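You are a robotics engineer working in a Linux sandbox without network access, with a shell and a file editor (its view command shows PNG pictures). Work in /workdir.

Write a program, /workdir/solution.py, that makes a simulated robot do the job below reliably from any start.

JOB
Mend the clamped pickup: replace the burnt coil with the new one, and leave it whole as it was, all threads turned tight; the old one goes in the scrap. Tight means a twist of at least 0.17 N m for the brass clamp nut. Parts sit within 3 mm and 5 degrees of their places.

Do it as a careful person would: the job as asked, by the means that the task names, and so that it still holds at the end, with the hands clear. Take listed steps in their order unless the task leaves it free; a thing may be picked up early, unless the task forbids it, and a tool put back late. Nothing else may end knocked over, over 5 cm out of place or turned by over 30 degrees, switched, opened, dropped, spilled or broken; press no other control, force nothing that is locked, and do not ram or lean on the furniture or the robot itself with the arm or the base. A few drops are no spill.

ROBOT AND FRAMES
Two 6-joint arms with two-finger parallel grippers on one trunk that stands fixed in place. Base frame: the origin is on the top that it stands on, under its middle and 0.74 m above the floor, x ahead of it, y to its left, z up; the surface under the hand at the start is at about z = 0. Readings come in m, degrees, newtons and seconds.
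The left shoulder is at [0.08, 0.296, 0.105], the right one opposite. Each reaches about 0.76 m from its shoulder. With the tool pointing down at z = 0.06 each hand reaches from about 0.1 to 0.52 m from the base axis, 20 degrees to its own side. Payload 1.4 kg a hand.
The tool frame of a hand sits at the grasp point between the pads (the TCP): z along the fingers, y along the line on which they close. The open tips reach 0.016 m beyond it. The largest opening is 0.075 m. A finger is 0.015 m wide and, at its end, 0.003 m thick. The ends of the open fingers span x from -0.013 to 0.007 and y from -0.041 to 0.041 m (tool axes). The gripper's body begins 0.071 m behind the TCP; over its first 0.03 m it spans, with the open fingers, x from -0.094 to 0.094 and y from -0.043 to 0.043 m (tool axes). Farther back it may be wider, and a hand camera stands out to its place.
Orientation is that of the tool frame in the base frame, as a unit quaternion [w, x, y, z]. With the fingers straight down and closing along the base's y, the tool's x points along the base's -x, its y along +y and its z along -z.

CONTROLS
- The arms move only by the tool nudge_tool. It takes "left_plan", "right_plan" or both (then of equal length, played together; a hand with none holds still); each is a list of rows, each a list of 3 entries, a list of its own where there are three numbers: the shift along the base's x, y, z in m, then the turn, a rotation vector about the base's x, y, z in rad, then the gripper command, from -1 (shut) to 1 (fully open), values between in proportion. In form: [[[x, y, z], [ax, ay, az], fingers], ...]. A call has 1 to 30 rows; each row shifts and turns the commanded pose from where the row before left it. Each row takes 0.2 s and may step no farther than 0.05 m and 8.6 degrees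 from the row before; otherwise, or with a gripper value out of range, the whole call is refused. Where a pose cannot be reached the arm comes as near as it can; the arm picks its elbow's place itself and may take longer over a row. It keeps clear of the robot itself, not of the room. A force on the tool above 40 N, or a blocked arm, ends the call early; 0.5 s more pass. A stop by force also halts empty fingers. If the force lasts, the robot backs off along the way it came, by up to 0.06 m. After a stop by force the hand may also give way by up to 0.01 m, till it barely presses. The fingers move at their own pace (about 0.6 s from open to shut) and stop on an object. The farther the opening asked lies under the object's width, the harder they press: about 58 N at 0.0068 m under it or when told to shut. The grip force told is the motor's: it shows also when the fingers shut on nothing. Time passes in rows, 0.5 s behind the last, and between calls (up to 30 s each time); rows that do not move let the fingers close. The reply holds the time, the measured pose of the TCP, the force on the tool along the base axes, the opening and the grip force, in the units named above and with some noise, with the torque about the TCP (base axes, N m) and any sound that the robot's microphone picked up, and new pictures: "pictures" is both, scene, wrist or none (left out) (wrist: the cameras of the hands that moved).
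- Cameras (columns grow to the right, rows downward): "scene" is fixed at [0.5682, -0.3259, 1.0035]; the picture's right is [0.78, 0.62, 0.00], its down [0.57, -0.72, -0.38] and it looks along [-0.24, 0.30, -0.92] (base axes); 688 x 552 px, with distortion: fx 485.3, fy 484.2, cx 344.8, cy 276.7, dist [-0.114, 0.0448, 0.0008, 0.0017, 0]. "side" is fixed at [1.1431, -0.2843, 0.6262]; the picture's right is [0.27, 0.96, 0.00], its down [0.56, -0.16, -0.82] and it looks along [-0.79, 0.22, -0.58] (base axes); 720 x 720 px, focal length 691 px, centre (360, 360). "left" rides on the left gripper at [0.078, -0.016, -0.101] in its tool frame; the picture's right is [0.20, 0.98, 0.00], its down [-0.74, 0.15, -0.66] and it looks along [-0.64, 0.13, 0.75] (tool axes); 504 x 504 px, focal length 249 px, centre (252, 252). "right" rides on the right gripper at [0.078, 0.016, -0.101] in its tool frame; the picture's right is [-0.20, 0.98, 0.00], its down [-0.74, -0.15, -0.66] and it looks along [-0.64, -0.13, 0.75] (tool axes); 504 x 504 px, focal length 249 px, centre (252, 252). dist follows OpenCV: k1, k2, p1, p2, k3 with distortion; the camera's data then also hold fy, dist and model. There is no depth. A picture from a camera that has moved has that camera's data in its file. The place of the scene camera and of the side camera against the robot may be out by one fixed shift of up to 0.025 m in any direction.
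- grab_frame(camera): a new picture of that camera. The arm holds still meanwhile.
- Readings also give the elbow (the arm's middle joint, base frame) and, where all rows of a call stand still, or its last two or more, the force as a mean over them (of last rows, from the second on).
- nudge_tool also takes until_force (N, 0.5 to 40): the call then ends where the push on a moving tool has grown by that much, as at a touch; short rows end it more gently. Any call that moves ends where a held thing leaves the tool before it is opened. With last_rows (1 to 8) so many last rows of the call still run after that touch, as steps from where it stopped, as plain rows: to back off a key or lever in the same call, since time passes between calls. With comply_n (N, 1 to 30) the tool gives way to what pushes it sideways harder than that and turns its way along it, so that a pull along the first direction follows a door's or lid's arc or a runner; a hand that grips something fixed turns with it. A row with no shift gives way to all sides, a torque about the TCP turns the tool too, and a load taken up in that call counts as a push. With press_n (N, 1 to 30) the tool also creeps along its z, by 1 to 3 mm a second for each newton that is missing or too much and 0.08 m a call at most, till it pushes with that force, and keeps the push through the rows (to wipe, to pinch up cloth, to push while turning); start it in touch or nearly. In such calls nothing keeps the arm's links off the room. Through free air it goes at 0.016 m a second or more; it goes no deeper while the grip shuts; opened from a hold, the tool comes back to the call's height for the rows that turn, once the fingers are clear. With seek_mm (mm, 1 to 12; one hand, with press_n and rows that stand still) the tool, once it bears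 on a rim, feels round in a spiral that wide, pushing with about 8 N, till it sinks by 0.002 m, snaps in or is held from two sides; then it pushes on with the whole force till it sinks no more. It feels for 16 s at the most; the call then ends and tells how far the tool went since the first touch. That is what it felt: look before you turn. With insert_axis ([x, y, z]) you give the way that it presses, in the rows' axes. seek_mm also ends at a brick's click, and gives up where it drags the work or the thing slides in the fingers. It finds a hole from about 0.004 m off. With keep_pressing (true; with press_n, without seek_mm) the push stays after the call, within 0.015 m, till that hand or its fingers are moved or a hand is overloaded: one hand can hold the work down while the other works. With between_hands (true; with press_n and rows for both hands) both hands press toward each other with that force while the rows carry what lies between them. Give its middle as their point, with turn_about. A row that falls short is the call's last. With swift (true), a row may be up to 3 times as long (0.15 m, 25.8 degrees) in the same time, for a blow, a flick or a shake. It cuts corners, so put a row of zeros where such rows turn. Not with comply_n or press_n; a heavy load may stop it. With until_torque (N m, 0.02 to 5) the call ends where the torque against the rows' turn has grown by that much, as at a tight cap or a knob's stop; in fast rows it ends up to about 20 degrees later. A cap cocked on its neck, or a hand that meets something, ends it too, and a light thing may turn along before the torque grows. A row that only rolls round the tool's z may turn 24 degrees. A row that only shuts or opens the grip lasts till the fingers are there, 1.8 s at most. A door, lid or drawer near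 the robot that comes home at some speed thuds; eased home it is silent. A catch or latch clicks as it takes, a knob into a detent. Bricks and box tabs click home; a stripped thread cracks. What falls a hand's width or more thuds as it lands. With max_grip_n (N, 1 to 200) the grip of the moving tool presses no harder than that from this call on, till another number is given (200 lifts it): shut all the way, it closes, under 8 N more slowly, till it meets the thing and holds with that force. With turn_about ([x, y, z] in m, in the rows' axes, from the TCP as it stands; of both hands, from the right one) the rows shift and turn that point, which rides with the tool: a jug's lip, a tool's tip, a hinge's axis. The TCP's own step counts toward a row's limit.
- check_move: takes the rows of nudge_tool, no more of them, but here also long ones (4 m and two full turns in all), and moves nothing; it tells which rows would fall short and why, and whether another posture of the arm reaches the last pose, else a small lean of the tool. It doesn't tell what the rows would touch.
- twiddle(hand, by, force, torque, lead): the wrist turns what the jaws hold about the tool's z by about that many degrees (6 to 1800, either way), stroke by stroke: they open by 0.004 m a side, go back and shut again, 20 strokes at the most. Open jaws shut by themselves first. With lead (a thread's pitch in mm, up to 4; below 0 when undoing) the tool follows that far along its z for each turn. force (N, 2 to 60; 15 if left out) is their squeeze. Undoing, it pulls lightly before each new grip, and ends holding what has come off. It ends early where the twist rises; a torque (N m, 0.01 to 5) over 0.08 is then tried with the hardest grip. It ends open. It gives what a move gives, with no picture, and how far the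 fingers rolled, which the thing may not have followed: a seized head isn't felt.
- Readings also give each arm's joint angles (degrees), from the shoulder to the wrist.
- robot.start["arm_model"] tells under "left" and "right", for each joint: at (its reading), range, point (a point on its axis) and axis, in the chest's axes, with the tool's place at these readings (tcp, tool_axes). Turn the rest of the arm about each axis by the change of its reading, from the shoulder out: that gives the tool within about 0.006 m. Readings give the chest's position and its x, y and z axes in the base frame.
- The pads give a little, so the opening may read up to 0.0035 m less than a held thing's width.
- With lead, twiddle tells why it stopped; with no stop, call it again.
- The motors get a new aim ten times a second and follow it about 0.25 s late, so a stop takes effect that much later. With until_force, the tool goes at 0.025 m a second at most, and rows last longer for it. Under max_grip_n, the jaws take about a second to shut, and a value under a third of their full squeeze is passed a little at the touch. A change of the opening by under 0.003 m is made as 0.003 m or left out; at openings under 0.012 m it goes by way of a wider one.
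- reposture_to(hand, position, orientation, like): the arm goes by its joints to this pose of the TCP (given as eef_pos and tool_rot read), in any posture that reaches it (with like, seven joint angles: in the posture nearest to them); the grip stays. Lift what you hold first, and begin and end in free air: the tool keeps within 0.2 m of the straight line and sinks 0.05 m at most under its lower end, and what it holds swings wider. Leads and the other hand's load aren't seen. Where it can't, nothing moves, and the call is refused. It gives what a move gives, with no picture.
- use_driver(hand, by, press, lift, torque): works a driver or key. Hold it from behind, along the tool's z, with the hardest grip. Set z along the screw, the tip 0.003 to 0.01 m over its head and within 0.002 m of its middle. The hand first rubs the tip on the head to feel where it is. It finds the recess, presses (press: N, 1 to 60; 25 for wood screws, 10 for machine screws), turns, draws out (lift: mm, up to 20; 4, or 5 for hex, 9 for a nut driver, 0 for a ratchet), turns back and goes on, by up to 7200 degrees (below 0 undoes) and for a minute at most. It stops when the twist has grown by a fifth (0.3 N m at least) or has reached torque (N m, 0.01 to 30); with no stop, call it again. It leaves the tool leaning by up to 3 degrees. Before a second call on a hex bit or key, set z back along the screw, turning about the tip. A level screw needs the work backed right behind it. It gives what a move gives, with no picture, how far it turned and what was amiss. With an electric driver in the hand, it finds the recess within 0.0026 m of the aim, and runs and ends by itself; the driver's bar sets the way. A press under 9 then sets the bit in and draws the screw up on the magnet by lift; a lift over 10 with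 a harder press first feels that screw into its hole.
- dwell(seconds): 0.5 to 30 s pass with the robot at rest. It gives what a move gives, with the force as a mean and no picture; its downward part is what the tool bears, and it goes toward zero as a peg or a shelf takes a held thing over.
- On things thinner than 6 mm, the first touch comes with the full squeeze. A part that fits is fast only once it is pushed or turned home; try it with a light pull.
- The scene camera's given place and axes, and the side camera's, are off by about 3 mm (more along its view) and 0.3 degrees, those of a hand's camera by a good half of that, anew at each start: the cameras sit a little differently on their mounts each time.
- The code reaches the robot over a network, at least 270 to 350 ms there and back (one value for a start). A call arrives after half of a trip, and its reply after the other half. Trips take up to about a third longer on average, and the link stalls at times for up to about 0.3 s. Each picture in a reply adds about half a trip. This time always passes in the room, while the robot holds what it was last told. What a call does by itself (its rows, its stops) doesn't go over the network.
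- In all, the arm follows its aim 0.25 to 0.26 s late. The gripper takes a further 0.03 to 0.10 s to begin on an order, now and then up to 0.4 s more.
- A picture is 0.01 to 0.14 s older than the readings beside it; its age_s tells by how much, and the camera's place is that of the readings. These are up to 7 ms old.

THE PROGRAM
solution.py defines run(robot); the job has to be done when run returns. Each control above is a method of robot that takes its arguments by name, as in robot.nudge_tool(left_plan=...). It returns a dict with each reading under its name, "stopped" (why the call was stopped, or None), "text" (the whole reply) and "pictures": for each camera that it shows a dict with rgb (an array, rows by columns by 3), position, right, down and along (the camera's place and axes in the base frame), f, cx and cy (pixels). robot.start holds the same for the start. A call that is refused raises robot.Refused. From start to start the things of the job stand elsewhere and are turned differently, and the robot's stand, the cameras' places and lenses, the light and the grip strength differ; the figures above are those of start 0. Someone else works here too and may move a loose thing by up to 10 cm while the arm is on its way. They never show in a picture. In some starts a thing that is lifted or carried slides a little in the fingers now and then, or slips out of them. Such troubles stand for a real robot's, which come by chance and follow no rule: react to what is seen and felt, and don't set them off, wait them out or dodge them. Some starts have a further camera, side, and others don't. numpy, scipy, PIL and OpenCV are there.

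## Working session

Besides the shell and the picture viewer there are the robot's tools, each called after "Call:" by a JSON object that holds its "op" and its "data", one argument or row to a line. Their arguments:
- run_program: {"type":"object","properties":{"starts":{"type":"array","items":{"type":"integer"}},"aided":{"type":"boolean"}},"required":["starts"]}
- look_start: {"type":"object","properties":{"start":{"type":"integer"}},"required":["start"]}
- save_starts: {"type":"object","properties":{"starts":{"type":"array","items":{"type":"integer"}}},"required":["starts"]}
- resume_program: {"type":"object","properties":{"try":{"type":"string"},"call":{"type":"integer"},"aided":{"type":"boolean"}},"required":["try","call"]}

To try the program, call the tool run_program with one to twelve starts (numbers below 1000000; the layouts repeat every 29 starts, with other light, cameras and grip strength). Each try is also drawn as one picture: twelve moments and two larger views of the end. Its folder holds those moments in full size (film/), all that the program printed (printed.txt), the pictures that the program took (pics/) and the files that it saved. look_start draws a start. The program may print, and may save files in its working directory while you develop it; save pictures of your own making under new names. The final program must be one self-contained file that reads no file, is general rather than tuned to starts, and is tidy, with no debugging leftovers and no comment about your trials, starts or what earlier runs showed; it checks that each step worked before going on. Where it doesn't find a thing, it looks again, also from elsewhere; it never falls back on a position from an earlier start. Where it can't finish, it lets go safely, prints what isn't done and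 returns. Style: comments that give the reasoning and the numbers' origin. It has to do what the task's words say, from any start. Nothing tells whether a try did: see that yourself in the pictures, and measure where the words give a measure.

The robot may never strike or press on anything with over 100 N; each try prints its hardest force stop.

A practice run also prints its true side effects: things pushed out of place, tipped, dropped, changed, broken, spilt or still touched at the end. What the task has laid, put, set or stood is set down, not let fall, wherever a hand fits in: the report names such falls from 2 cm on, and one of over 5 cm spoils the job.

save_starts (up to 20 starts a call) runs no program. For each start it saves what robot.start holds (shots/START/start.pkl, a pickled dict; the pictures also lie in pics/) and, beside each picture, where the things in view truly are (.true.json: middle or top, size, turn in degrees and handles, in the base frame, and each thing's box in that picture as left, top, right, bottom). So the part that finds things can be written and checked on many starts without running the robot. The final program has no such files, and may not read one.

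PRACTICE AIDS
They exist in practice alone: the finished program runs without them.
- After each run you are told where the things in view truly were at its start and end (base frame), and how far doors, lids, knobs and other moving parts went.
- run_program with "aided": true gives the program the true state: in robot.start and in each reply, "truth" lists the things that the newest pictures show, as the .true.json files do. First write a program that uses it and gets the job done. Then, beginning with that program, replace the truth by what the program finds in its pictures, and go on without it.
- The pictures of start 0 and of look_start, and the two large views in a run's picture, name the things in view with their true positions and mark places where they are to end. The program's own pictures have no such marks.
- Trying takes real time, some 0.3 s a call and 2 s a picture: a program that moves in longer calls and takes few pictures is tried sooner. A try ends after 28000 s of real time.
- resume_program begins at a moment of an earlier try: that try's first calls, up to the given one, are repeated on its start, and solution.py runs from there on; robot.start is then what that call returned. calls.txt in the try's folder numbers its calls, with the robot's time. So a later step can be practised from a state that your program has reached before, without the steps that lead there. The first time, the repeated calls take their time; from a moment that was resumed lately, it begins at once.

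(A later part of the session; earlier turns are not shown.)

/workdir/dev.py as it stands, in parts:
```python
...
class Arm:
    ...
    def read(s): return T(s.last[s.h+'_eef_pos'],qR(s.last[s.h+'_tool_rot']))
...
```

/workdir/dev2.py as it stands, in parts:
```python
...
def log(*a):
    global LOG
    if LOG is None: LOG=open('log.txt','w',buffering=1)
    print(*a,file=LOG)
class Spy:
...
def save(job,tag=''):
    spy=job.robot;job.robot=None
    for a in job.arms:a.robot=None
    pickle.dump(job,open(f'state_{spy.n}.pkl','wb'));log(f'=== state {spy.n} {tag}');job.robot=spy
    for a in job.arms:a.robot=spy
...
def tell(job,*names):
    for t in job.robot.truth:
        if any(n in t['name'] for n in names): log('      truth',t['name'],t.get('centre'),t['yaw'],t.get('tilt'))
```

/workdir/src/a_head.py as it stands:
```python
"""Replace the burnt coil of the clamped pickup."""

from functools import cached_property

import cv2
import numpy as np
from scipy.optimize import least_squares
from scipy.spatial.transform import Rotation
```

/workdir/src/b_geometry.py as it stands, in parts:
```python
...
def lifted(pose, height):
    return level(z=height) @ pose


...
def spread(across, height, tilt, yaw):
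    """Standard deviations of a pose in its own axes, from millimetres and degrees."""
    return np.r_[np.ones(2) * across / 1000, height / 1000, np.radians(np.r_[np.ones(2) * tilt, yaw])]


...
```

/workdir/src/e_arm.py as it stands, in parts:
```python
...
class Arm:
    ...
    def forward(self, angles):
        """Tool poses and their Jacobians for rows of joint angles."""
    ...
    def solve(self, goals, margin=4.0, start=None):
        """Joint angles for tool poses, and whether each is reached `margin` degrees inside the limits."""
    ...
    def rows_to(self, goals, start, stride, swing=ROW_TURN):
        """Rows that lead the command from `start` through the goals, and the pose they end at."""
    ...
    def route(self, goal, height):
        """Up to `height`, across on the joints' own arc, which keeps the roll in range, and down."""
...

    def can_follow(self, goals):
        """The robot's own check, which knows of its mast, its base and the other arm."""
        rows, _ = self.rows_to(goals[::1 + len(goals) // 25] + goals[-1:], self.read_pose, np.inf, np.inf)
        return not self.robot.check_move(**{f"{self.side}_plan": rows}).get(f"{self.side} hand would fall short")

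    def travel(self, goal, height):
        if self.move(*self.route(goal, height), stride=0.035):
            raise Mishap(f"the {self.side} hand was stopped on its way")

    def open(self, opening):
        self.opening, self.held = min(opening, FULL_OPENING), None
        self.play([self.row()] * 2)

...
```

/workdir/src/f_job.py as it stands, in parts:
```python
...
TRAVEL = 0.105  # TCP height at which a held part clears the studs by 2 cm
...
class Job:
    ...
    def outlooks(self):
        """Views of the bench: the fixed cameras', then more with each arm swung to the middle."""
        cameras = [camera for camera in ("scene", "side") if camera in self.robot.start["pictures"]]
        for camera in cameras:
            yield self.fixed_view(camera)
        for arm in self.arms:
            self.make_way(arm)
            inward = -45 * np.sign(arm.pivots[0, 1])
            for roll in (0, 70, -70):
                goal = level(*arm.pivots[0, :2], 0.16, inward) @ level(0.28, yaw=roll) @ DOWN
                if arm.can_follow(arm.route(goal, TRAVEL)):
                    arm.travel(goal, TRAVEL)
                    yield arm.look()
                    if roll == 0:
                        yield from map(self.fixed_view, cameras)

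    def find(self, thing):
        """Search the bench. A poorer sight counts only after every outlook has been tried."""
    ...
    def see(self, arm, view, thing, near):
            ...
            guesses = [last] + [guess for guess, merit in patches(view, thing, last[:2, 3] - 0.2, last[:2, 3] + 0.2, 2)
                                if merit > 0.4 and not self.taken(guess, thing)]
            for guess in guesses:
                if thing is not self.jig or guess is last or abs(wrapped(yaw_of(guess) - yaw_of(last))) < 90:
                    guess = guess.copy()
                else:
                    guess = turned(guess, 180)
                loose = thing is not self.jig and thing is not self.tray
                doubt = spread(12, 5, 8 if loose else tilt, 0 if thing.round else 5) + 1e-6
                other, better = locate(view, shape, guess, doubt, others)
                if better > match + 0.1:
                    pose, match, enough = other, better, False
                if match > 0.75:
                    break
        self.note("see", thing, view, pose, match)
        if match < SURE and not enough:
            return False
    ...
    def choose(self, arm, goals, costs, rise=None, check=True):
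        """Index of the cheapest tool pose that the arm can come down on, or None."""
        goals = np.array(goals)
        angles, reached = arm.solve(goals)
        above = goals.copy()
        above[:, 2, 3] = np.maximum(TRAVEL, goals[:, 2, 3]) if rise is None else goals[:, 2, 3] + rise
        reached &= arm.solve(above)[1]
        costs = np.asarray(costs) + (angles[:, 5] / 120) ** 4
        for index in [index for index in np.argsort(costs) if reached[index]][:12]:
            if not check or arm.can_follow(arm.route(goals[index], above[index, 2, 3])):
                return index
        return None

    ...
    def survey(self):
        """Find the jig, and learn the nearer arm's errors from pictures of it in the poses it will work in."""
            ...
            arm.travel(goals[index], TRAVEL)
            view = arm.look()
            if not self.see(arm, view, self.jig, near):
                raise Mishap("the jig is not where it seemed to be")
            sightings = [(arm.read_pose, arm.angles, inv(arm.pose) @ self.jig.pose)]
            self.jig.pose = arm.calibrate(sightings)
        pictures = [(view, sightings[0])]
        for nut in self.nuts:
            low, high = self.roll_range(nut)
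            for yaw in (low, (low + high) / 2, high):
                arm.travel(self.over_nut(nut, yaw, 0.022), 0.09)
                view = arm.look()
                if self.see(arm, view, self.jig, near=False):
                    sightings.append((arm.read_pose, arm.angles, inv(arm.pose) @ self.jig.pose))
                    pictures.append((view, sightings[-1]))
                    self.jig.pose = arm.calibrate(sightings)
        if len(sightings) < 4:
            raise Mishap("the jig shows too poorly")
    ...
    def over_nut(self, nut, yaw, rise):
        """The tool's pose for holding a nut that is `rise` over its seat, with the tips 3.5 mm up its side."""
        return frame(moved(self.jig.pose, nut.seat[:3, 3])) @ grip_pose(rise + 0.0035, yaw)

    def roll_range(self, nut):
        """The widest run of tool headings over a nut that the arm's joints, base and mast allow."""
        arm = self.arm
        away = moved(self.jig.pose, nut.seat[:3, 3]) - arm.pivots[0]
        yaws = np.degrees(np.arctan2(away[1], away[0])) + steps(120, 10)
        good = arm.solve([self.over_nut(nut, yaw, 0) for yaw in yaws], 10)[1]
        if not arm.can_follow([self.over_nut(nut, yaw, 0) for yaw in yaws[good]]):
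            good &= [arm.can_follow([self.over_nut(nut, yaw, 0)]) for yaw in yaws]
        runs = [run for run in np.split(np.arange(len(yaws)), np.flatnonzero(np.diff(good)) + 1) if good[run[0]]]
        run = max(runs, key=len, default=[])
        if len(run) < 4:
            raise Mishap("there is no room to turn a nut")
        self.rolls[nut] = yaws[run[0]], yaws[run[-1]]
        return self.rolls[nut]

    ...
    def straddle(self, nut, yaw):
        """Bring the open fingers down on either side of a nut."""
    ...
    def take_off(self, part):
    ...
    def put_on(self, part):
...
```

Call:
{"op": "run_program", "data": {
  "starts": [2,0,28,17],
  "aided": true
}}

```text
start 2: the program ran to its end; ended at 50 s after 46 calls; force stops 0; side effects: none; picture: runs/011_start2/film.png
truly, at the start (base frame, m): potting jig middle [0.302, 0.216, 0.033], turned -119.0 degrees; magnet plate middle [0.302, 0.216, 0.028], turned -119.0 degrees; new coil middle [0.243, 0.061, 0.016], turned 139.0 degrees; cream pickup cover middle [0.302, 0.216, 0.034], turned -119.0 degrees; blue clamp bar middle [0.302, 0.216, 0.048], turned -119.0 degrees; brass clamp nut middle [0.332, 0.27, 0.059], turned -119.0 degrees; brass clamp nut middle [0.272, 0.162, 0.059], turned -119.0 degrees; scrap top [0.369, -0.284, 0.004], turned -115.0 degrees; scrap tray middle [0.369, -0.284, 0.013], turned -115.0 degrees; pickup leaflet middle [0.609, 0.078, 0.133], turned -85.0 degrees; coil board middle [0.294, -0.022, 0.005], turned -89.0 degrees; blue cloth middle [0.366, 0.643, 0.019], its own corners [[0.316, 0.63, 0.001], [0.378, 0.555, 0.001], [0.385, 0.576, 0.063], [0.406, 0.781, 0.001]], 24% lying open
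truly, at the end (base frame, m): potting jig middle [0.302, 0.216, 0.033], turned -119.0 degrees; magnet plate middle [0.302, 0.216, 0.028], turned -119.0 degrees; new coil middle [0.243, 0.061, 0.016], turned 139.0 degrees; cream pickup cover middle [0.302, 0.216, 0.034], turned -119.0 degrees; blue clamp bar middle [0.302, 0.216, 0.048], turned -119.0 degrees; brass clamp nut middle [0.332, 0.27, 0.059], turned -119.0 degrees; brass clamp nut middle [0.272, 0.162, 0.059], turned -119.0 degrees; scrap top [0.369, -0.284, 0.004], turned -115.0 degrees; scrap tray middle [0.369, -0.284, 0.013], turned -115.0 degrees; coil board middle [0.294, -0.022, 0.005], turned -89.0 degrees; pickup leaflet middle [0.609, 0.078, 0.133], turned -85.0 degrees; blue cloth middle [0.366, 0.643, 0.019], its own corners [[0.316, 0.63, 0.001], [0.378, 0.555, 0.001], [0.385, 0.576, 0.063], [0.406, 0.781, 0.001]], 24% lying open; grey t-shirt middle [0.115, 0.656, 0.041], its own corners (two of the hem, then the upper outer ends) [[-0.021, 0.7, 0.002], [0.115, 0.674, 0.001], [0.029, 0.579, 0.003], [0.045, 0.735, 0.001]], the middle of its top edge [0.254, 0.647, 0.009], 13% lying open
offsets [-0.  -0.5  1.1  1.9  0.9  0.3] [290.8 219.3   0. ] [np.float64(220.0), np.float64(200.0)]

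start 0: the program ran to its end; ended at 57 s after 47 calls; force stops 0; side effects: none; picture: runs/011_start0/film.png
truly, at the start (base frame, m): potting jig middle [0.134, -0.131, 0.033], turned -43.0 degrees; magnet plate middle [0.134, -0.131, 0.028], turned -43.0 degrees; new coil middle [0.553, -0.064, 0.016], turned 44.0 degrees; cream pickup cover middle [0.134, -0.131, 0.034], turned -43.0 degrees; blue clamp bar middle [0.134, -0.131, 0.048], turned -43.0 degrees; brass clamp nut middle [0.089, -0.089, 0.059], turned -43.0 degrees; brass clamp nut middle [0.18, -0.173, 0.059], turned -43.0 degrees; scrap top [0.713, 0.106, 0.004], turned -20.0 degrees; pickup leaflet middle [0.381, 0.344, 0.133], turned -3.0 degrees; coil board middle [0.454, -0.003, 0.005], turned 9.0 degrees; scrap tray middle [0.713, 0.106, 0.013], turned -20.0 degrees
truly, at the end (base frame, m): potting jig middle [0.134, -0.131, 0.033], turned -43.0 degrees; magnet plate middle [0.134, -0.131, 0.028], turned -43.0 degrees; new coil middle [0.553, -0.064, 0.016], turned 44.0 degrees; cream pickup cover middle [0.134, -0.131, 0.034], turned -43.0 degrees; blue clamp bar middle [0.134, -0.131, 0.048], turned -43.0 degrees; brass clamp nut middle [0.089, -0.089, 0.059], turned -43.0 degrees; brass clamp nut middle [0.18, -0.173, 0.059], turned -43.0 degrees; scrap top [0.713, 0.106, 0.004], turned -20.0 degrees; pickup leaflet middle [0.381, 0.344, 0.133], turned -3.0 degrees; coil board middle [0.454, -0.003, 0.005], turned 9.0 degrees; scrap tray middle [0.713, 0.106, 0.013], turned -20.0 degrees; grey t-shirt middle [-0.206, -0.185, 0.041], its own corners (two of the hem, then the upper outer ends) [[-0.25, -0.321, 0.002], [-0.224, -0.185, 0.001], [-0.129,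 -0.271, 0.003], [-0.285, -0.255, 0.001]], the middle of its top edge [-0.197, -0.046, 0.009], 13% lying open; blue cloth middle [-0.193, 0.066, 0.019], its own corners [[-0.18, 0.016, 0.001], [-0.105, 0.078, 0.001], [-0.126, 0.085, 0.063], [-0.331, 0.106, 0.001]], 24% lying open
offsets [ 0.  -0.   1.3  2.8  2.1 -1.7] [ 121. -135.    0.] [np.float64(240.0), np.float64(90.0)]

start 28: the program ran to its end; ended at 62 s after 72 calls; force stops 0; side effects: none; picture: runs/011_start28/film.png
truly, at the start (base frame, m): potting jig middle [0.118, -0.15, 0.033], turned 3.0 degrees; magnet plate middle [0.118, -0.15, 0.028], turned 3.0 degrees; new coil middle [0.327, -0.361, 0.016], turned -5.0 degrees; cream pickup cover middle [0.118, -0.15, 0.034], turned 3.0 degrees; blue clamp bar middle [0.118, -0.15, 0.048], turned 3.0 degrees; brass clamp nut middle [0.056, -0.153, 0.059], turned 3.0 degrees; brass clamp nut middle [0.18, -0.147, 0.059], turned 3.0 degrees; scrap top [0.629, -0.359, 0.004], turned -50.0 degrees; coil board middle [0.344, -0.283, 0.005], turned -55.0 degrees; scrap tray middle [0.629, -0.359, 0.013], turned -50.0 degrees; pickup leaflet middle [0.454, 0.077, 0.133], turned -55.0 degrees; blue cloth middle [-0.09, 0.254, 0.019], its own corners [[-0.117, 0.209, 0.001], [-0.019, 0.2, 0.001], [-0.029, 0.22, 0.063], [-0.159, 0.38, 0.001]], 24% lying open
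truly, at the end (base frame, m): potting jig middle [0.118, -0.15, 0.033], turned 3.0 degrees; magnet plate middle [0.118, -0.15, 0.028], turned 3.0 degrees; new coil middle [0.327, -0.361, 0.016], turned -5.0 degrees; cream pickup cover middle [0.118, -0.15, 0.034], turned 3.0 degrees; blue clamp bar middle [0.118, -0.15, 0.048], turned 3.0 degrees; brass clamp nut middle [0.056, -0.153, 0.059], turned 3.0 degrees; brass clamp nut middle [0.18, -0.147, 0.059], turned 3.0 degrees; scrap top [0.629, -0.359, 0.004], turned -50.0 degrees; coil board middle [0.344, -0.283, 0.005], turned -55.0 degrees; pickup leaflet middle [0.454, 0.077, 0.133], turned -55.0 degrees; blue cloth middle [-0.09, 0.254, 0.019], its own corners [[-0.117, 0.209, 0.001], [-0.019, 0.2, 0.001], [-0.029, 0.22, 0.063], [-0.159, 0.38, 0.001]], 24% lying open
offsets [ 0.  -0.   0.4  0.7  0.4  1.7] [ 114.9 -149.8    0. ] [np.float64(119.99999999999999), np.float64(190.0)]

start 17: the program ran to its end; ended at 49 s after 46 calls; force stops 0; side effects: none; picture: runs/011_start17/film.png
truly, at the start (base frame, m): potting jig middle [0.266, -0.18, 0.033], turned -23.0 degrees; magnet plate middle [0.266, -0.18, 0.028], turned -23.0 degrees; new coil middle [0.403, -0.053, 0.016], turned 124.0 degrees; cream pickup cover middle [0.266, -0.18, 0.034], turned -23.0 degrees; blue clamp bar middle [0.266, -0.18, 0.048], turned -23.0 degrees; brass clamp nut middle [0.209, -0.155, 0.059], turned -23.0 degrees; brass clamp nut middle [0.323, -0.204, 0.059], turned -23.0 degrees; scrap top [0.78, 0.054, 0.004], turned 0.0 degrees; pickup leaflet middle [0.398, 0.34, 0.133], turned -6.0 degrees; coil board middle [0.528, 0.004, 0.005], turned 1.0 degrees; scrap tray middle [0.78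, 0.054, 0.013], turned 0.0 degrees
truly, at the end (base frame, m): potting jig middle [0.266, -0.18, 0.033], turned -23.0 degrees; magnet plate middle [0.266, -0.18, 0.028], turned -23.0 degrees; new coil middle [0.403, -0.053, 0.016], turned 124.0 degrees; cream pickup cover middle [0.266, -0.18, 0.034], turned -23.0 degrees; blue clamp bar middle [0.266, -0.18, 0.048], turned -23.0 degrees; brass clamp nut middle [0.209, -0.155, 0.059], turned -23.0 degrees; brass clamp nut middle [0.323, -0.204, 0.059], turned -23.0 degrees; scrap top [0.78, 0.054, 0.004], turned 0.0 degrees; pickup leaflet middle [0.398, 0.34, 0.133], turned -6.0 degrees; coil board middle [0.528, 0.004, 0.005], turned 1.0 degrees; grey t-shirt middle [-0.156, -0.185, 0.041], its own corners (two of the hem, then the upper outer ends) [[-0.2, -0.321, 0.002], [-0.174, -0.185, 0.001], [-0.079, -0.271, 0.003], [-0.235, -0.255, 0.001]], the middle of its top edge [-0.147, -0.046, 0.009], 13% lying open; blue cloth middle [-0.143, 0.066, 0.019], its own corners [[-0.13, 0.016, 0.001], [-0.055, 0.078, 0.001], [-0.076, 0.085, 0.063], [-0.281, 0.106, 0.001]], 24% lying open; scrap tray middle [0.78, 0.054, 0.013], turned 0.0 degrees
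offsets [ 0.  -0.3  0.7  0.4 -0.3  1.3] [ 261.1 -178.4    0. ] [np.float64(220.0), np.float64(200.0)]
```

```bash
cd /workdir && for s in 0 28; do grep -v "settle\|travel<" runs/011_start$s/log.txt | cut -c1-260 | head -32; done; grep " see " runs/011_start2/log.txt runs/011_start17/log.txt | cut -c1-130
```

```text
   [4] see jig 0.97 at [ 118.8 -107.3    3.6] yaw 134.8 tilt 4.2
   [7] see jig 0.98 at [ 120.1 -126.8   -0. ] yaw 134.8 tilt 1.5
   [11] see jig 0.91 at [ 127.4 -136.2   -2.1] yaw 134.4 tilt 0.8
   [13] see jig 0.95 at [ 120.6 -136.2   -1.1] yaw 136.1 tilt 1.0
   [15] see jig 0.93 at [ 122.  -134.6    0.7] yaw 136.5 tilt 0.9
[16] check right hand would fall short: row 1, 2, 3, 4, 5, 6, 14, 15, 16, 17, 18, 19, 20, 21, 22, 23, 24, 25 (row 1: joint 6 at its end (1 is at the shoulder); short by 0.116 m and 150.0 degrees; another posture of the arm reaches the last pose)
[17] check right hand would fall short: row 1, 2 (row 1: joint 6 at its end (1 is at the shoulder); short by 0.116 m and 140.0 degrees; another posture of the arm reaches the last pose)
[18] check right hand would fall short: row 1, 2 (row 1: joint 6 at its end (1 is at the shoulder); short by 0.116 m and 150.0 degrees; another posture of the arm reaches the last pose)
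[19] check right hand would fall short: row 1, 2 (row 1: joint 6 at its end (1 is at the shoulder); short by 0.116 m and 160.0 degrees; another posture of the arm reaches the last pose)
[30] check right hand would fall short: row 1, 2 (row 1: the arm would meet the robot's body; short by 0.011 m and 6.0 degrees; no clear posture reaches the last pose from here; it does with the tool turned by [-11.0, 10.0, 1.0] degrees about the base axes)
[31] check right hand would fall short: row 1, 2 (row 1: the arm would meet the robot's body; short by 0.01 m and 5.0 degrees; no clear posture reaches the last pose from here; it does with the tool turned by [-4.0, 15.0, 1.0] degrees about the base axes)
[32] check right hand would fall short: row 1, 2 (row 1: the arm would meet the robot's body; short by 0.004 m and 2.0 degrees; no clear posture reaches the last pose from here; it does with the tool turned by [-6.0, 14.0, 1.0] degrees about the base axes)
[37] check right hand would fall short: row 1, 2 (row 1: the arm would meet the robot's body; short by 0.007 m and 0.0 degrees; no clear posture reaches the last pose from here; it does with the tool turned by [14.0, -4.0, -1.0] degrees about the base axes)
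[38] check right hand would fall short: row 1, 2 (row 1: the arm would meet the robot's body; short by 0.009 m and 1.0 degrees; no clear posture reaches the last pose from here; it does with the tool turned by [15.0, -2.0, -1.0] degrees about the base axes)
   [43] see jig 0.96 at [ 122.  -132.     0.5] yaw 136.1 tilt 0.6
   [45] see jig 0.96 at [ 120.2 -132.9    0.4] yaw 136.5 tilt 0.5
   [47] see jig 0.97 at [ 119.9 -133.8    1.3] yaw 136.4 tilt 0.4
offsets [ 0.  -0.   1.3  2.8  2.1 -1.7] [ 76.3  16.  -99.5] dict_values([(np.float64(-71.09940313211644), np.float64(168.90059686788356)), (np.float64(-4.807131718043152), np.float64(85.19286828195685))]) [-8.  -9.2 -0.6]
=== state 47 
   [4] see jig 0.87 at [ 118.  -144.1    1.1] yaw 3.7 tilt 1.1
   [7] see jig 0.87 at [ 117.2 -149.     0.5] yaw 3.9 tilt 0.2
[8] check right hand would fall short: row 2, 3, 4, 5, 6, 7, 8, 9, 10, 11, 12, 13, 14 (row 2: the arm would meet the robot's body; short by 0.0 m and 14.0 degrees; no clear posture reaches the last pose from here; it does with the tool turned by [-3.0, -15.0, 
[10] check right hand would fall short: row 1, 2 (row 1: the arm would meet the robot's body; short by 0.003 m and 3.0 degrees; no clear posture reaches the last pose from here; it does with the tool turned by [-14.0, 5.0, 0.0] degrees about the base axes)
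[11] check right hand would fall short: row 1, 2 (row 1: the arm would meet the robot's body; short by 0.004 m and 3.0 degrees; no clear posture reaches the last pose from here; it does with the tool turned by [-15.0, 2.0, 0.0] degrees about the base axes)
[12] check right hand would fall short: row 1, 2 (row 1: the arm would meet the robot's body; short by 0.003 m and 2.0 degrees; no clear posture reaches the last pose from here; it does with the tool turned by [-15.0, 0.0, 0.0] degrees about the base axes)
[13] check right hand would fall short: row 1, 2 (row 1: the arm would meet the robot's body; short by 0.004 m and 3.0 degrees; no clear posture reaches the last pose from here; it does with the tool turned by [-15.0, -3.0, 0.0] degrees about the base axes)
[14] check right hand would fall short: row 1, 2 (row 1: the arm would meet the robot's body; short by 0.004 m and 2.0 degrees; no clear posture reaches the last pose from here; it does with the tool turned by [-14.0, -6.0, 0.0] degrees about the base axes)
[28] check right hand would fall short: row 1, 2 (row 1: the arm would meet the robot's body; short by 0.004 m and 4.0 degrees; no clear posture reaches the last pose from here; it does with the tool turned by [-14.0, 5.0, 0.0] degrees about the base axes)
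[29] check right hand would fall short: row 1, 2 (row 1: the arm would meet the robot's body; short by 0.004 m and 5.0 degrees; no clear posture reaches the last pose from here; it does with the tool turned by [-12.0, -9.0, 0.0] degrees about the base axes)
[30] check right hand would fall short: row 1, 2 (row 1: the arm would meet the robot's body; short by 0.003 m and 4.0 degrees; no clear posture reaches the last pose from here; it does with the tool turned by [-10.0, -11.0, 0.0] degrees about the base axes)
[31] check right hand would fall short: row 1, 2 (row 1: the arm would meet the robot's body; short by 0.003 m and 4.0 degrees; no clear posture reaches the last pose from here; it does with the tool turned by [-8.0, -13.0, 0.0] degrees about the base axes)
[32] check right hand would fall short: row 1, 2 (row 1: the arm would meet the robot's body; short by 0.002 m and 4.0 degrees; no clear posture reaches the last pose from here; it does with the tool turned by [-6.0, -14.0, 0.0] degrees about the base axes)
[33] check right hand would fall short: row 1, 2 (row 1: the arm would meet the robot's body; short by 0.002 m and 4.0 degrees; no clear posture reaches the last pose from here; it does with the tool turned by [-3.0, -15.0, 0.0] degrees about the base axes)
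   [35] see jig 0.76 at [ 115.7 -147.     0.2] yaw 4.2 tilt 0.7
   [37] see jig 0.72 at [ 116.9 -149.5   -0.9] yaw 3.1 tilt 1.3
   [39] see jig 0.91 at [ 114.7 -151.1    0.2] yaw 1.9 tilt 0.6
[40] check right hand would fall short: row 1, 2, 3, 4, 5, 6, 7, 8, 9, 10, 11 (row 1: joint 6 at its end (1 is at the shoulder); short by 0.079 m and 87.0 degrees; another posture of the arm reaches the last pose)
[41] check right hand would fall short: row 1, 2 (row 1: joint 6 at its end (1 is at the shoulder); short by 0.079 m and 87.0 degrees; another posture of the arm reaches the last pose)
[42] check right hand would fall short: row 1, 2 (row 1: joint 6 at its end (1 is at the shoulder); short by 0.081 m and 96.0 degrees; another posture of the arm reaches the last pose)
[43] check right hand would fall short: row 1, 2 (row 1: joint 6 at its end (1 is at the shoulder); short by 0.083 m and 105.0 degrees; another posture of the arm reaches the last pose)
[44] check right hand would fall short: row 1, 2 (row 1: joint 6 at its end (1 is at the shoulder); short by 0.084 m and 115.0 degrees; another posture of the arm reaches the last pose)
   [68] see jig 0.85 at [ 114.9 -150.2   -1.2] yaw 1.8 tilt 0.7
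   [70] see jig 0.90 at [ 113.9 -150.2   -0.8] yaw 2.2 tilt 0.3
   [72] see jig 0.76 at [ 114.4 -149.6   -1.1] yaw 2.7 tilt 0.6
offsets [ 0.  -0.   0.4  0.7  0.4  1.7] [  76.9   17.  -102.9] dict_values([(np.float64(31.899217031205367), np.float64(151.89921703120535)), (np.float64(-27.59045760634107), np.float64(162.40954239365894))]) [-6.9 -6.2 -0.4]
=== state 72 
runs/011_start2/log.txt:   [4] see jig 0.97 at [306.  208.9   0.8] yaw 60.9 tilt 2.6
runs/011_start2/log.txt:   [7] see jig 0.97 at [295.4 217.5   0. ] yaw 60.9 tilt 0.4
runs/011_start2/log.txt:   [10] see jig 0.96 at [294.8 216.3   0.4] yaw 60.8 tilt 0.7
runs/011_start2/log.txt:   [12] see jig 0.95 at [289.4 220.3   1.2] yaw 61.4 tilt 0.3
runs/011_start2/log.txt:   [14] see jig 0.93 at [290.7 220.3  -0.4] yaw 61.6 tilt 0.6
runs/011_start2/log.txt:   [42] see jig 0.96 at [289.8 220.4  -1.3] yaw 61.2 tilt 0.5
runs/011_start2/log.txt:   [44] see jig 0.96 at [289.7 219.9  -1.3] yaw 61.3 tilt 0.6
runs/011_start2/log.txt:   [46] see jig 0.94 at [290.6 220.1  -1.8] yaw 61.5 tilt 0.3
runs/011_start17/log.txt:   [4] see jig 0.96 at [ 268.4 -178.2    0.8] yaw 158.2 tilt 0.9
runs/011_start17/log.txt:   [7] see jig 0.96 at [ 264.  -177.4    0.3] yaw 158.3 tilt 0.1
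runs/011_start17/log.txt:   [10] see jig 0.92 at [ 262.1 -179.9   -0.8] yaw 158.3 tilt 0.1
runs/011_start17/log.txt:   [12] see jig 0.90 at [ 259.8 -177.7   -0.1] yaw 157.5 tilt 0.5
runs/011_start17/log.txt:   [14] see jig 0.92 at [ 261.1 -177.5    1.1] yaw 157.8 tilt 1.3
runs/011_start17/log.txt:   [42] see jig 0.93 at [ 261.2 -176.9    0.4] yaw 158.4 tilt 0.1
runs/011_start17/log.txt:   [44] see jig 0.92 at [ 261.3 -178.     0.3] yaw 157.7 tilt 0.2
runs/011_start17/log.txt:   [46] see jig 0.87 at [ 260.2 -177.8   -0.8] yaw 157.3 tilt 0.6
```

View /workdir/runs/011_start0/film.png

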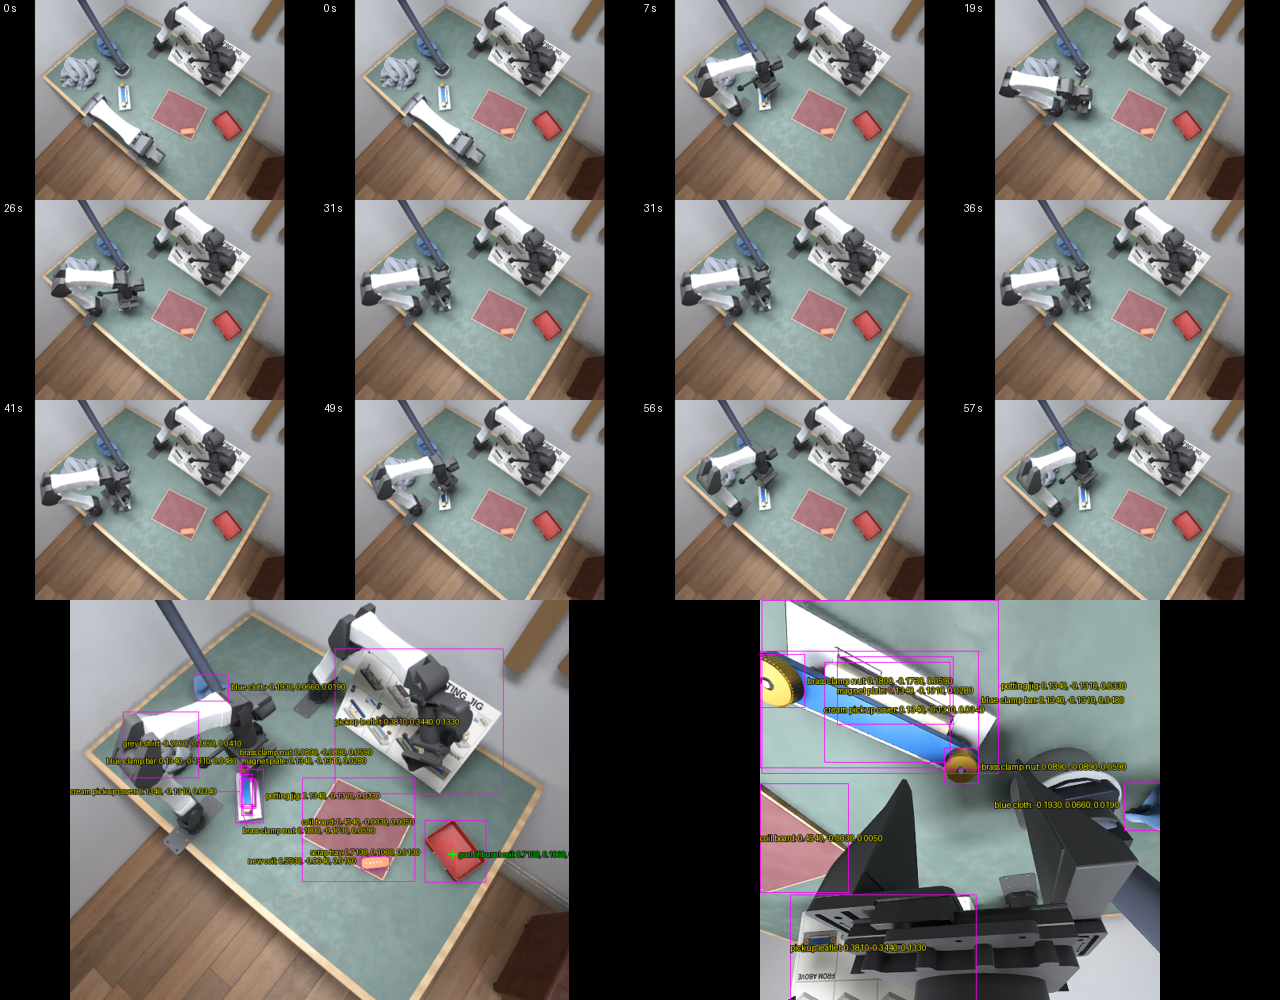

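```bash
cd /workdir && python3 - <<'E'
s=open('src/e_arm.py').read()
a=s.index('    def can_follow(');b=s.index('    def travel(')
s=s[:a]+'''    def is_clear(self, *goals):
        """The robot's own check of poses, which knows of its mast, its base and the other arm."""
        angles, _ = self.solve(goals[:1], 0)
        halfway = self.forward((angles + self.angles) / 2 + self.offsets)[0][0]  # keeps the roll's direction
        rows, _ = self.rows_to([lifted(halfway, 0.02), *goals], self.read_pose, np.inf, np.inf)
        verdict = self.robot.check_move(**{f"{self.side}_plan": rows}).get(f"{self.side} hand would fall short", "")
        return set(re.findall(r"\\d+", verdict.split("(")[0])) <= {"1"}

'''+s[b:]
open('src/e_arm.py','w').write(s)
s=open('src/a_head.py').read().replace('from functools','import re\nfrom functools');open('src/a_head.py','w').write(s)
s=open('src/f_job.py').read()
s=s.replace("if arm.can_follow(arm.route(goal, TRAVEL)):","if arm.is_clear(goal):")
s=s.replace("arm.can_follow(arm.route(goals[index], above[index, 2, 3]))","arm.is_clear(above[index], goals[index])")
s=s.replace('''        if not arm.can_follow([self.over_nut(nut, yaw, 0) for yaw in yaws[good]]):
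            good &= [arm.can_follow([self.over_nut(nut, yaw, 0)]) for yaw in yaws]
''','''        if good.any() and not arm.is_clear(*(self.over_nut(nut, yaw, 0) for yaw in yaws[good])):
            blocked = [reached and not arm.is_clear(self.over_nut(nut, yaw, 0)) for yaw, reached in zip(yaws, good)]
            good &= np.convolve(blocked, np.ones(3), "same") == 0  # stay a step off where it is blocked
''')
s=s.replace("        low, high = self.roll_range(nut)\n        self.straddle(nut, low)","        low, high = self.rolls[nut]\n        self.straddle(nut, low)")
s=s.replace('''                      '' ''','')
s=s.replace("doubt = spread(12, 5, 8 if loose else tilt, 0 if thing.round else 5) + 1e-6","doubt = spread(12, 5, 8 if loose else tilt, 0.1 if thing.round else 5)")
open('src/f_job.py','w').write(s)
E
cat > solution.py <<'E'
import sys;sys.path.insert(0,'/workdir')
from dev2 import *
def run(robot):
    job=Job(Spy(robot));job.survey();log('offsets',job.arm.offsets,job.arm.mount[:3,3]*1000,job.rolls.values(),job.scene_shift*1000);save(job,'surveyed')
    job.find(job.coil)
    for p in (*job.nuts,job.bar,job.cover,job.burnt):
        job.take_off(p);tell(job,p.name.split()[-1],'jig');save(job,'off '+p.name)
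    for p in (job.coil,job.cover,job.bar,job.nuts[0]):
        job.put_on(p);tell(job,p.name.split()[-1],'jig');save(job,'on '+p.name)
E
```

```text
(no output)
```

Call:
{"op": "run_program", "data": {
  "starts": [2,17],
  "aided": true
}}

```text
start 2: the program crashed; ended at 299 s after 122 calls; force stops 0; side effects: pk nut1 is still touched; picture: runs/012_start2/film.png
truly, at the start (base frame, m): potting jig middle [0.302, 0.216, 0.033], turned -119.0 degrees; magnet plate middle [0.302, 0.216, 0.028], turned -119.0 degrees; new coil middle [0.243, 0.061, 0.016], turned 139.0 degrees; cream pickup cover middle [0.302, 0.216, 0.034], turned -119.0 degrees; blue clamp bar middle [0.302, 0.216, 0.048], turned -119.0 degrees; brass clamp nut middle [0.332, 0.27, 0.059], turned -119.0 degrees; brass clamp nut middle [0.272, 0.162, 0.059], turned -119.0 degrees; scrap top [0.369, -0.284, 0.004], turned -115.0 degrees; scrap tray middle [0.369, -0.284, 0.013], turned -115.0 degrees; pickup leaflet middle [0.609, 0.078, 0.133], turned -85.0 degrees; coil board middle [0.294, -0.022, 0.005], turned -89.0 degrees; blue cloth middle [0.366, 0.643, 0.019], its own corners [[0.316, 0.63, 0.001], [0.378, 0.555, 0.001], [0.385, 0.576, 0.063], [0.406, 0.781, 0.001]], 24% lying open
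truly, at the end (base frame, m): potting jig middle [0.298, 0.21, 0.033], turned -119.0 degrees; magnet plate middle [0.298, 0.21, 0.028], turned -119.0 degrees; new coil middle [0.243, 0.061, 0.016], turned 139.0 degrees; cream pickup cover middle [0.298, 0.21, 0.034], turned -119.0 degrees; blue clamp bar middle [0.298, 0.21, 0.048], turned -119.0 degrees; brass clamp nut middle [0.328, 0.264, 0.059], turned -119.0 degrees; brass clamp nut middle [0.268, 0.156, 0.065], turned -40.0 degrees; scrap top [0.369, -0.284, 0.004], turned -115.0 degrees; scrap tray middle [0.369, -0.284, 0.013], turned -115.0 degrees; coil board middle [0.294, -0.022, 0.005], turned -89.0 degrees; pickup leaflet middle [0.609, 0.078, 0.133], turned -85.0 degrees
Traceback (most recent call last):
  File "solution.py", line 7, in run
    job.take_off(p);tell(job,p.name.split()[-1],'jig');save(job,'off '+p.name)
    ~~~~~~~~~~~~^^^
  File "/workdir/src/f_job.py", line 460, in take_off
    self.unscrew(part)
    ~~~~~~~~~~~~^^^^^^
  File "/workdir/src/f_job.py", line 449, in unscrew
    raise Mishap("the nut does not turn")
core.Mishap: the nut does not turn

start 17: the program crashed; ended at 807 s after 385 calls; force stops 0; side effects: pk coil is still touched; picture: runs/012_start17/film.png
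truly, at the start (base frame, m): potting jig middle [0.266, -0.18, 0.033], turned -23.0 degrees; magnet plate middle [0.266, -0.18, 0.028], turned -23.0 degrees; new coil middle [0.403, -0.053, 0.016], turned 124.0 degrees; cream pickup cover middle [0.266, -0.18, 0.034], turned -23.0 degrees; blue clamp bar middle [0.266, -0.18, 0.048], turned -23.0 degrees; brass clamp nut middle [0.209, -0.155, 0.059], turned -23.0 degrees; brass clamp nut middle [0.323, -0.204, 0.059], turned -23.0 degrees; scrap top [0.78, 0.054, 0.004], turned 0.0 degrees; pickup leaflet middle [0.398, 0.34, 0.133], turned -6.0 degrees; coil board middle [0.528, 0.004, 0.005], turned 1.0 degrees; scrap tray middle [0.78, 0.054, 0.013], turned 0.0 degrees
truly, at the end (base frame, m): potting jig middle [0.265, -0.175, 0.033], turned -25.0 degrees; magnet plate middle [0.265, -0.176, 0.028], turned -25.0 degrees; new coil middle [0.265, -0.177, 0.032], turned -25.0 degrees; cream pickup cover middle [0.317, -0.091, 0.009], turned -10.0 degrees; blue clamp bar middle [0.194, -0.242, 0.005], turned -25.0 degrees; brass clamp nut middle [0.146, -0.112, 0.006], turned -128.0 degrees; brass clamp nut middle [0.385, -0.241, 0.006], turned -143.0 degrees; burnt coil middle [0.285, -0.004, 0.007], turned -10.0 degrees; scrap top [0.78, 0.054, 0.004], turned 0.0 degrees; pickup leaflet middle [0.398, 0.34, 0.133], turned -6.0 degrees; coil board middle [0.528, 0.004, 0.005], turned 1.0 degrees; grey t-shirt middle [-0.156, -0.185, 0.041], its own corners (two of the hem, then the upper outer ends) [[-0.2, -0.321, 0.002], [-0.174, -0.185, 0.001], [-0.079, -0.271, 0.003], [-0.235, -0.255, 0.001]], the middle of its top edge [-0.147, -0.046, 0.009], 13% lying open; scrap tray middle [0.78, 0.054, 0.013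], turned 0.0 degrees
Traceback (most recent call last):
  File "solution.py", line 9, in run
    job.put_on(p);tell(job,p.name.split()[-1],'jig');save(job,'on '+p.name)
    ~~~~~~~~~~^^^
  File "/workdir/src/f_job.py", line 511, in put_on
    raise Mishap(f"the {part.name} does not go on")
core.Mishap: the new coil does not go on
```

```bash
cd /workdir; sed -n '/=== state/,$p' runs/012_start2/log.txt | cut -c1-230 | grep -v "settle\|open<" | tail -62; tail -5 runs/012_start2/log.txt | cut -c1-400
```

```text
[35] shut<grip_nut<unscrew t=70.7 l p=[269.8 153.5  75.1] F=[-1.4, 2.5, -0.3] M=[0.03, -0.05, 0.0] w=0.0225 j7=-100.0
[36] sweep<unscrew<take_off t=77.6 l p=[271.3 155.2  78.3] F=[0.9, -3.1, -6.6] M=[0.05, -0.28, -0.03] w=0.0223 j7=100.2
[37] sweep<unscrew<take_off t=78.6 l p=[271.2 155.3  78.3] F=[1.3, -2.8, -6.7] M=[0.1, -0.18, -0.05] w=0.0223 j7=100.2
[39] sweep<unscrew<take_off t=87.0 l p=[268.1 153.8  82.7] F=[0.6, 0.0, 0.9] M=[0.0, 0.01, 0.06] w=0.0462 j7=-98.6
[40] sweep<unscrew<take_off t=88.0 l p=[268.2 153.7  82.7] F=[0.2, -1.3, 0.3] M=[0.01, -0.03, 0.04] w=0.0462 j7=-98.7
[43] shut<grip_nut<unscrew t=92.6 l p=[270.3 154.4  76.4] F=[-2.0, -0.4, 0.8] M=[0.07, -0.16, 0.02] w=0.0223 j7=-100.3
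[44] sweep<unscrew<take_off t=99.5 l p=[269.6 153.1  79.3] F=[4.4, -1.8, -8.5] M=[-0.16, -0.07, -0.06] w=0.0223 j7=100.7
[45] sweep<unscrew<take_off t=100.6 l p=[269.7 153.1  79.3] F=[2.1, -1.4, -7.8] M=[-0.08, -0.06, -0.06] w=0.0223 j7=100.7
[47] sweep<unscrew<take_off t=108.9 l p=[267.9 154.   84.2] F=[1.9, -1.8, 1.0] M=[0.03, 0.06, 0.04] w=0.0465 j7=-98.3
[48] sweep<unscrew<take_off t=109.9 l p=[267.8 154.3  83.9] F=[0.7, -1.9, 0.9] M=[0.02, 0.01, 0.02] w=0.0465 j7=-98.4
   [49] see jig 0.96 at [290.8 217.9   0.4] yaw 61.3 tilt 0.6
   [49] fitted clamp nut 0.93 at [260.5 163.7  54.8] yaw 61.3 tilt 0.7 rel [-62.   -0.   54.4  -0.   -0.2  -0. ]
[52] shut<grip_nut<unscrew t=115.2 l p=[269.6 153.6  76.3] F=[-1.8, 1.4, 1.4] M=[-0.05, -0.07, -0.04] w=0.0225 j7=-100.0
[53] sweep<unscrew<take_off t=122.2 l p=[269.8 153.2  79.2] F=[2.9, -4.3, -7.7] M=[0.08, 0.06, -0.06] w=0.0225 j7=100.2
[54] sweep<unscrew<take_off t=123.3 l p=[269.6 153.   78.9] F=[1.5, -2.5, -8.4] M=[0.01, -0.04, -0.06] w=0.0225 j7=100.5
[56] sweep<unscrew<take_off t=131.6 l p=[268.2 153.3  84.8] F=[0.6, -2.7, 0.9] M=[0.02, 0.05, 0.03] w=0.0465 j7=-98.5
[57] sweep<unscrew<take_off t=132.6 l p=[267.4 153.   84.6] F=[2.6, -0.4, 0.9] M=[-0.04, 0.04, -0.01] w=0.0465 j7=-98.5
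[60] shut<grip_nut<unscrew t=137.2 l p=[269.5 153.   76.6] F=[-0.9, 2.5, -0.7] M=[-0.1, -0.18, -0.05] w=0.023 j7=-100.0
[61] sweep<unscrew<take_off t=144.1 l p=[269.5 152.1  80.2] F=[2.5, -2.5, -5.9] M=[-0.02, -0.2, -0.05] w=0.0223 j7=100.6
[62] sweep<unscrew<take_off t=145.1 l p=[269.5 152.1  80.2] F=[2.3, -3.3, -8.7] M=[-0.02, -0.13, -0.02] w=0.0223 j7=100.6
[64] sweep<unscrew<take_off t=153.5 l p=[267.8 152.8  85.4] F=[1.1, -0.6, 0.2] M=[-0.02, 0.02, 0.01] w=0.0465 j7=-97.8
[65] sweep<unscrew<take_off t=154.5 l p=[267.8 152.9  85.4] F=[1.5, -1.9, 0.7] M=[0.03, 0.0, -0.01] w=0.0465 j7=-97.8
   [66] see jig 0.97 at [290.1 215.9   0.4] yaw 61.1 tilt 0.8
   [66] fitted clamp nut 0.93 at [259.5 161.9  56. ] yaw 61.1 tilt 0.8 rel [-62.   -0.   55.7   0.   -0.2  -0. ]
[69] shut<grip_nut<unscrew t=160.0 l p=[267.6 150.8  76. ] F=[-2.0, 2.7, -0.2] M=[-0.07, -0.14, -0.07] w=0.0225 j7=-99.4
[70] sweep<unscrew<take_off t=166.8 l p=[269.2 152.6  79.7] F=[3.8, -4.1, -6.6] M=[0.12, -0.04, -0.03] w=0.0225 j7=101.4
[71] sweep<unscrew<take_off t=167.9 l p=[268.7 152.2  79.9] F=[2.1, -1.0, -9.0] M=[-0.03, -0.06, -0.04] w=0.0225 j7=101.5
[73] sweep<unscrew<take_off t=176.2 l p=[267.1 151.1  85.1] F=[1.1, -1.3, 0.5] M=[0.0, 0.02, 0.01] w=0.0465 j7=-98.0
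[74] sweep<unscrew<take_off t=177.2 l p=[267.  151.1  85. ] F=[0.3, -1.8, 0.7] M=[0.01, -0.04, 0.04] w=0.0465 j7=-98.0
[79] shut<grip_nut<unscrew t=184.4 l p=[268.7 151.8  78.2] F=[-2.1, 1.9, 0.0] M=[-0.11, -0.12, 0.0] w=0.0225 j7=-99.1
[80] sweep<unscrew<take_off t=191.3 l p=[269.1 150.4  82.1] F=[3.2, -4.1, -7.3] M=[0.09, -0.03, -0.03] w=0.0223 j7=101.7
[81] sweep<unscrew<take_off t=192.3 l p=[268.8 150.2  82.2] F=[1.5, -1.6, -9.8] M=[-0.12, -0.07, -0.01] w=0.0223 j7=101.7
[83] sweep<unscrew<take_off t=200.6 l p=[267.9 151.4  86.8] F=[0.7, -1.5, 0.8] M=[-0.03, 0.09, 0.01] w=0.0462 j7=-98.4
[84] sweep<unscrew<take_off t=201.7 l p=[267.8 151.4  86.8] F=[0.8, -1.0, 0.5] M=[-0.01, 0.0, 0.04] w=0.0462 j7=-98.4
   [85] see jig 0.97 at [289.3 214.9   0.6] yaw 61.5 tilt 0.8
   [85] fitted clamp nut 0.90 at [259.2 160.3  57.5] yaw 61.5 tilt 0.8 rel [-62.2  -0.3  57.1   0.   -0.2  -0. ]
[87] shut<grip_nut<unscrew t=205.8 l p=[268.3 150.4  79.2] F=[1.2, -1.9, 1.3] M=[-0.03, 0.08, 0.04] w=0.0223 j7=-98.7
[88] sweep<unscrew<take_off t=212.7 l p=[268.5 150.8  82.9] F=[0.8, -2.0, -7.2] M=[0.02, -0.06, -0.03] w=0.0223 j7=101.0
[89] sweep<unscrew<take_off t=213.8 l p=[268.3 150.7  83. ] F=[0.0, -1.7, -9.3] M=[-0.11, -0.07, -0.05] w=0.0223 j7=101.1
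[91] sweep<unscrew<take_off t=222.0 l p=[267.1 149.1  88.2] F=[2.2, -1.1, 0.4] M=[0.01, 0.0, 0.04] w=0.0465 j7=-97.8
[92] sweep<unscrew<take_off t=223.1 l p=[267.  149.1  88.2] F=[2.5, -2.0, 0.5] M=[0.01, 0.01, 0.02] w=0.0465 j7=-97.8
[95] shut<grip_nut<unscrew t=227.6 l p=[267.5 149.7  79.7] F=[-0.4, -1.3, 0.3] M=[-0.12, -0.13, 0.0] w=0.0223 j7=-99.2
[96] sweep<unscrew<take_off t=234.5 l p=[268.3 149.1  82.9] F=[2.9, -2.8, -8.1] M=[-0.17, -0.11, -0.06] w=0.0223 j7=101.4
[97] sweep<unscrew<take_off t=235.5 l p=[268.2 149.2  82.9] F=[1.8, -3.0, -8.4] M=[-0.03, -0.02, -0.01] w=0.0223 j7=101.6
[99] sweep<unscrew<take_off t=243.9 l p=[266.3 150.2  86.5] F=[1.1, -1.3, 0.2] M=[-0.01, 0.06, 0.02] w=0.0465 j7=-97.8
[100] sweep<unscrew<take_off t=244.9 l p=[266.1 150.2  86.5] F=[0.9, -1.2, 0.4] M=[0.01, 0.03, 0.03] w=0.0465 j7=-97.8
   [101] see jig 0.95 at [288.8 213.7   0.6] yaw 61.5 tilt 0.7
   [101] fitted clamp nut 0.85 at [258.7 159.7  59.1] yaw 61.5 tilt 0.7 rel [-61.9  -0.   58.5   0.   -0.1  -0. ]
[104] shut<grip_nut<unscrew t=250.3 l p=[267.1 148.9  79.8] F=[-1.0, 2.2, -0.2] M=[-0.04, -0.09, -0.05] w=0.0225 j7=-99.1
[105] sweep<unscrew<take_off t=257.1 l p=[267.8 149.8  84. ] F=[2.9, -2.5, -6.8] M=[0.08, 0.0, -0.03] w=0.0223 j7=101.8
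[106] sweep<unscrew<take_off t=258.2 l p=[267.6 149.8  84. ] F=[3.7, -2.2, -7.7] M=[0.05, 0.02, -0.01] w=0.0223 j7=101.8
[108] sweep<unscrew<take_off t=266.6 l p=[266.2 147.5  89.1] F=[1.7, -1.6, 1.3] M=[-0.01, 0.03, 0.06] w=0.0465 j7=-97.0
[109] sweep<unscrew<take_off t=267.6 l p=[266.1 147.6  89.1] F=[0.8, -1.6, 0.6] M=[0.0, -0.01, 0.05] w=0.0465 j7=-97.0
[112] shut<grip_nut<unscrew t=272.2 l p=[266.8 148.6  80.4] F=[-2.0, 1.8, -0.2] M=[-0.15, -0.2, -0.02] w=0.023 j7=-99.1
[113] sweep<unscrew<take_off t=279.1 l p=[266.1 147.3  86.1] F=[0.4, -0.8, -1.4] M=[-0.01, -0.04, -0.04] w=0.0225 j7=101.9
[114] sweep<unscrew<take_off t=280.1 l p=[266.  146.9  86.5] F=[0.9, -0.9, -1.3] M=[-0.03, -0.01, -0.05] w=0.0225 j7=102.2
[116] sweep<unscrew<take_off t=288.4 l p=[267.9 150.2  87.2] F=[1.2, -0.7, 0.2] M=[-0.01, -0.02, 0.03] w=0.0465 j7=-98.2
[117] sweep<unscrew<take_off t=289.4 l p=[267.9 150.3  87.2] F=[0.8, -0.8, -0.2] M=[-0.01, -0.01, 0.03] w=0.0465 j7=-98.1
   [118] see jig 0.95 at [288.  213.5   0.4] yaw 61.3 tilt 0.8
   [118] fitted clamp nut 0.89 at [257.7 159.5  59.6] yaw 61.3 tilt 0.9 rel [-62.   -0.1  59.1  -0.1  -0.1  -0. ]
[121] shut<grip_nut<unscrew t=294.8 l p=[266.1 148.4  80.5] F=[-1.4, 1.7, -0.4] M=[-0.03, -0.05, -0.05] w=0.023 j7=-98.8
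[122] sweep<unscrew<take_off t=298.7 l p=[277.3 134.1  77.7] F=[-0.2, 0.4, 0.4] M=[-0.01, -0.09, 0.0] w=0.0 j7=-10.3 stopped in row 14 (left hand): the held thing left the tool; the commanded pose is now the measured one
   [118] fitted clamp nut 0.89 at [257.7 159.5  59.6] yaw 61.3 tilt 0.9 rel [-62.   -0.1  59.1  -0.1  -0.1  -0. ]
[119] settle<grip_nut<unscrew t=291.5 l p=[266.5 149.4  82.9] F=[0.5, -0.1, 0.6] M=[-0.01, 0.01, 0.04] w=0.0465 j7=-98.4
[120] settle<grip_nut<unscrew t=292.7 l p=[265.8 149.1  81.5] F=[-0.7, 0.0, 0.7] M=[0.01, 0.02, 0.01] w=0.0465 j7=-98.4
[121] shut<grip_nut<unscrew t=294.8 l p=[266.1 148.4  80.5] F=[-1.4, 1.7, -0.4] M=[-0.03, -0.05, -0.05] w=0.023 j7=-98.8
[122] sweep<unscrew<take_off t=298.7 l p=[277.3 134.1  77.7] F=[-0.2, 0.4, 0.4] M=[-0.01, -0.09, 0.0] w=0.0 j7=-10.3 stopped in row 14 (left hand): the held thing left the tool; the commanded pose is now the measured one
```

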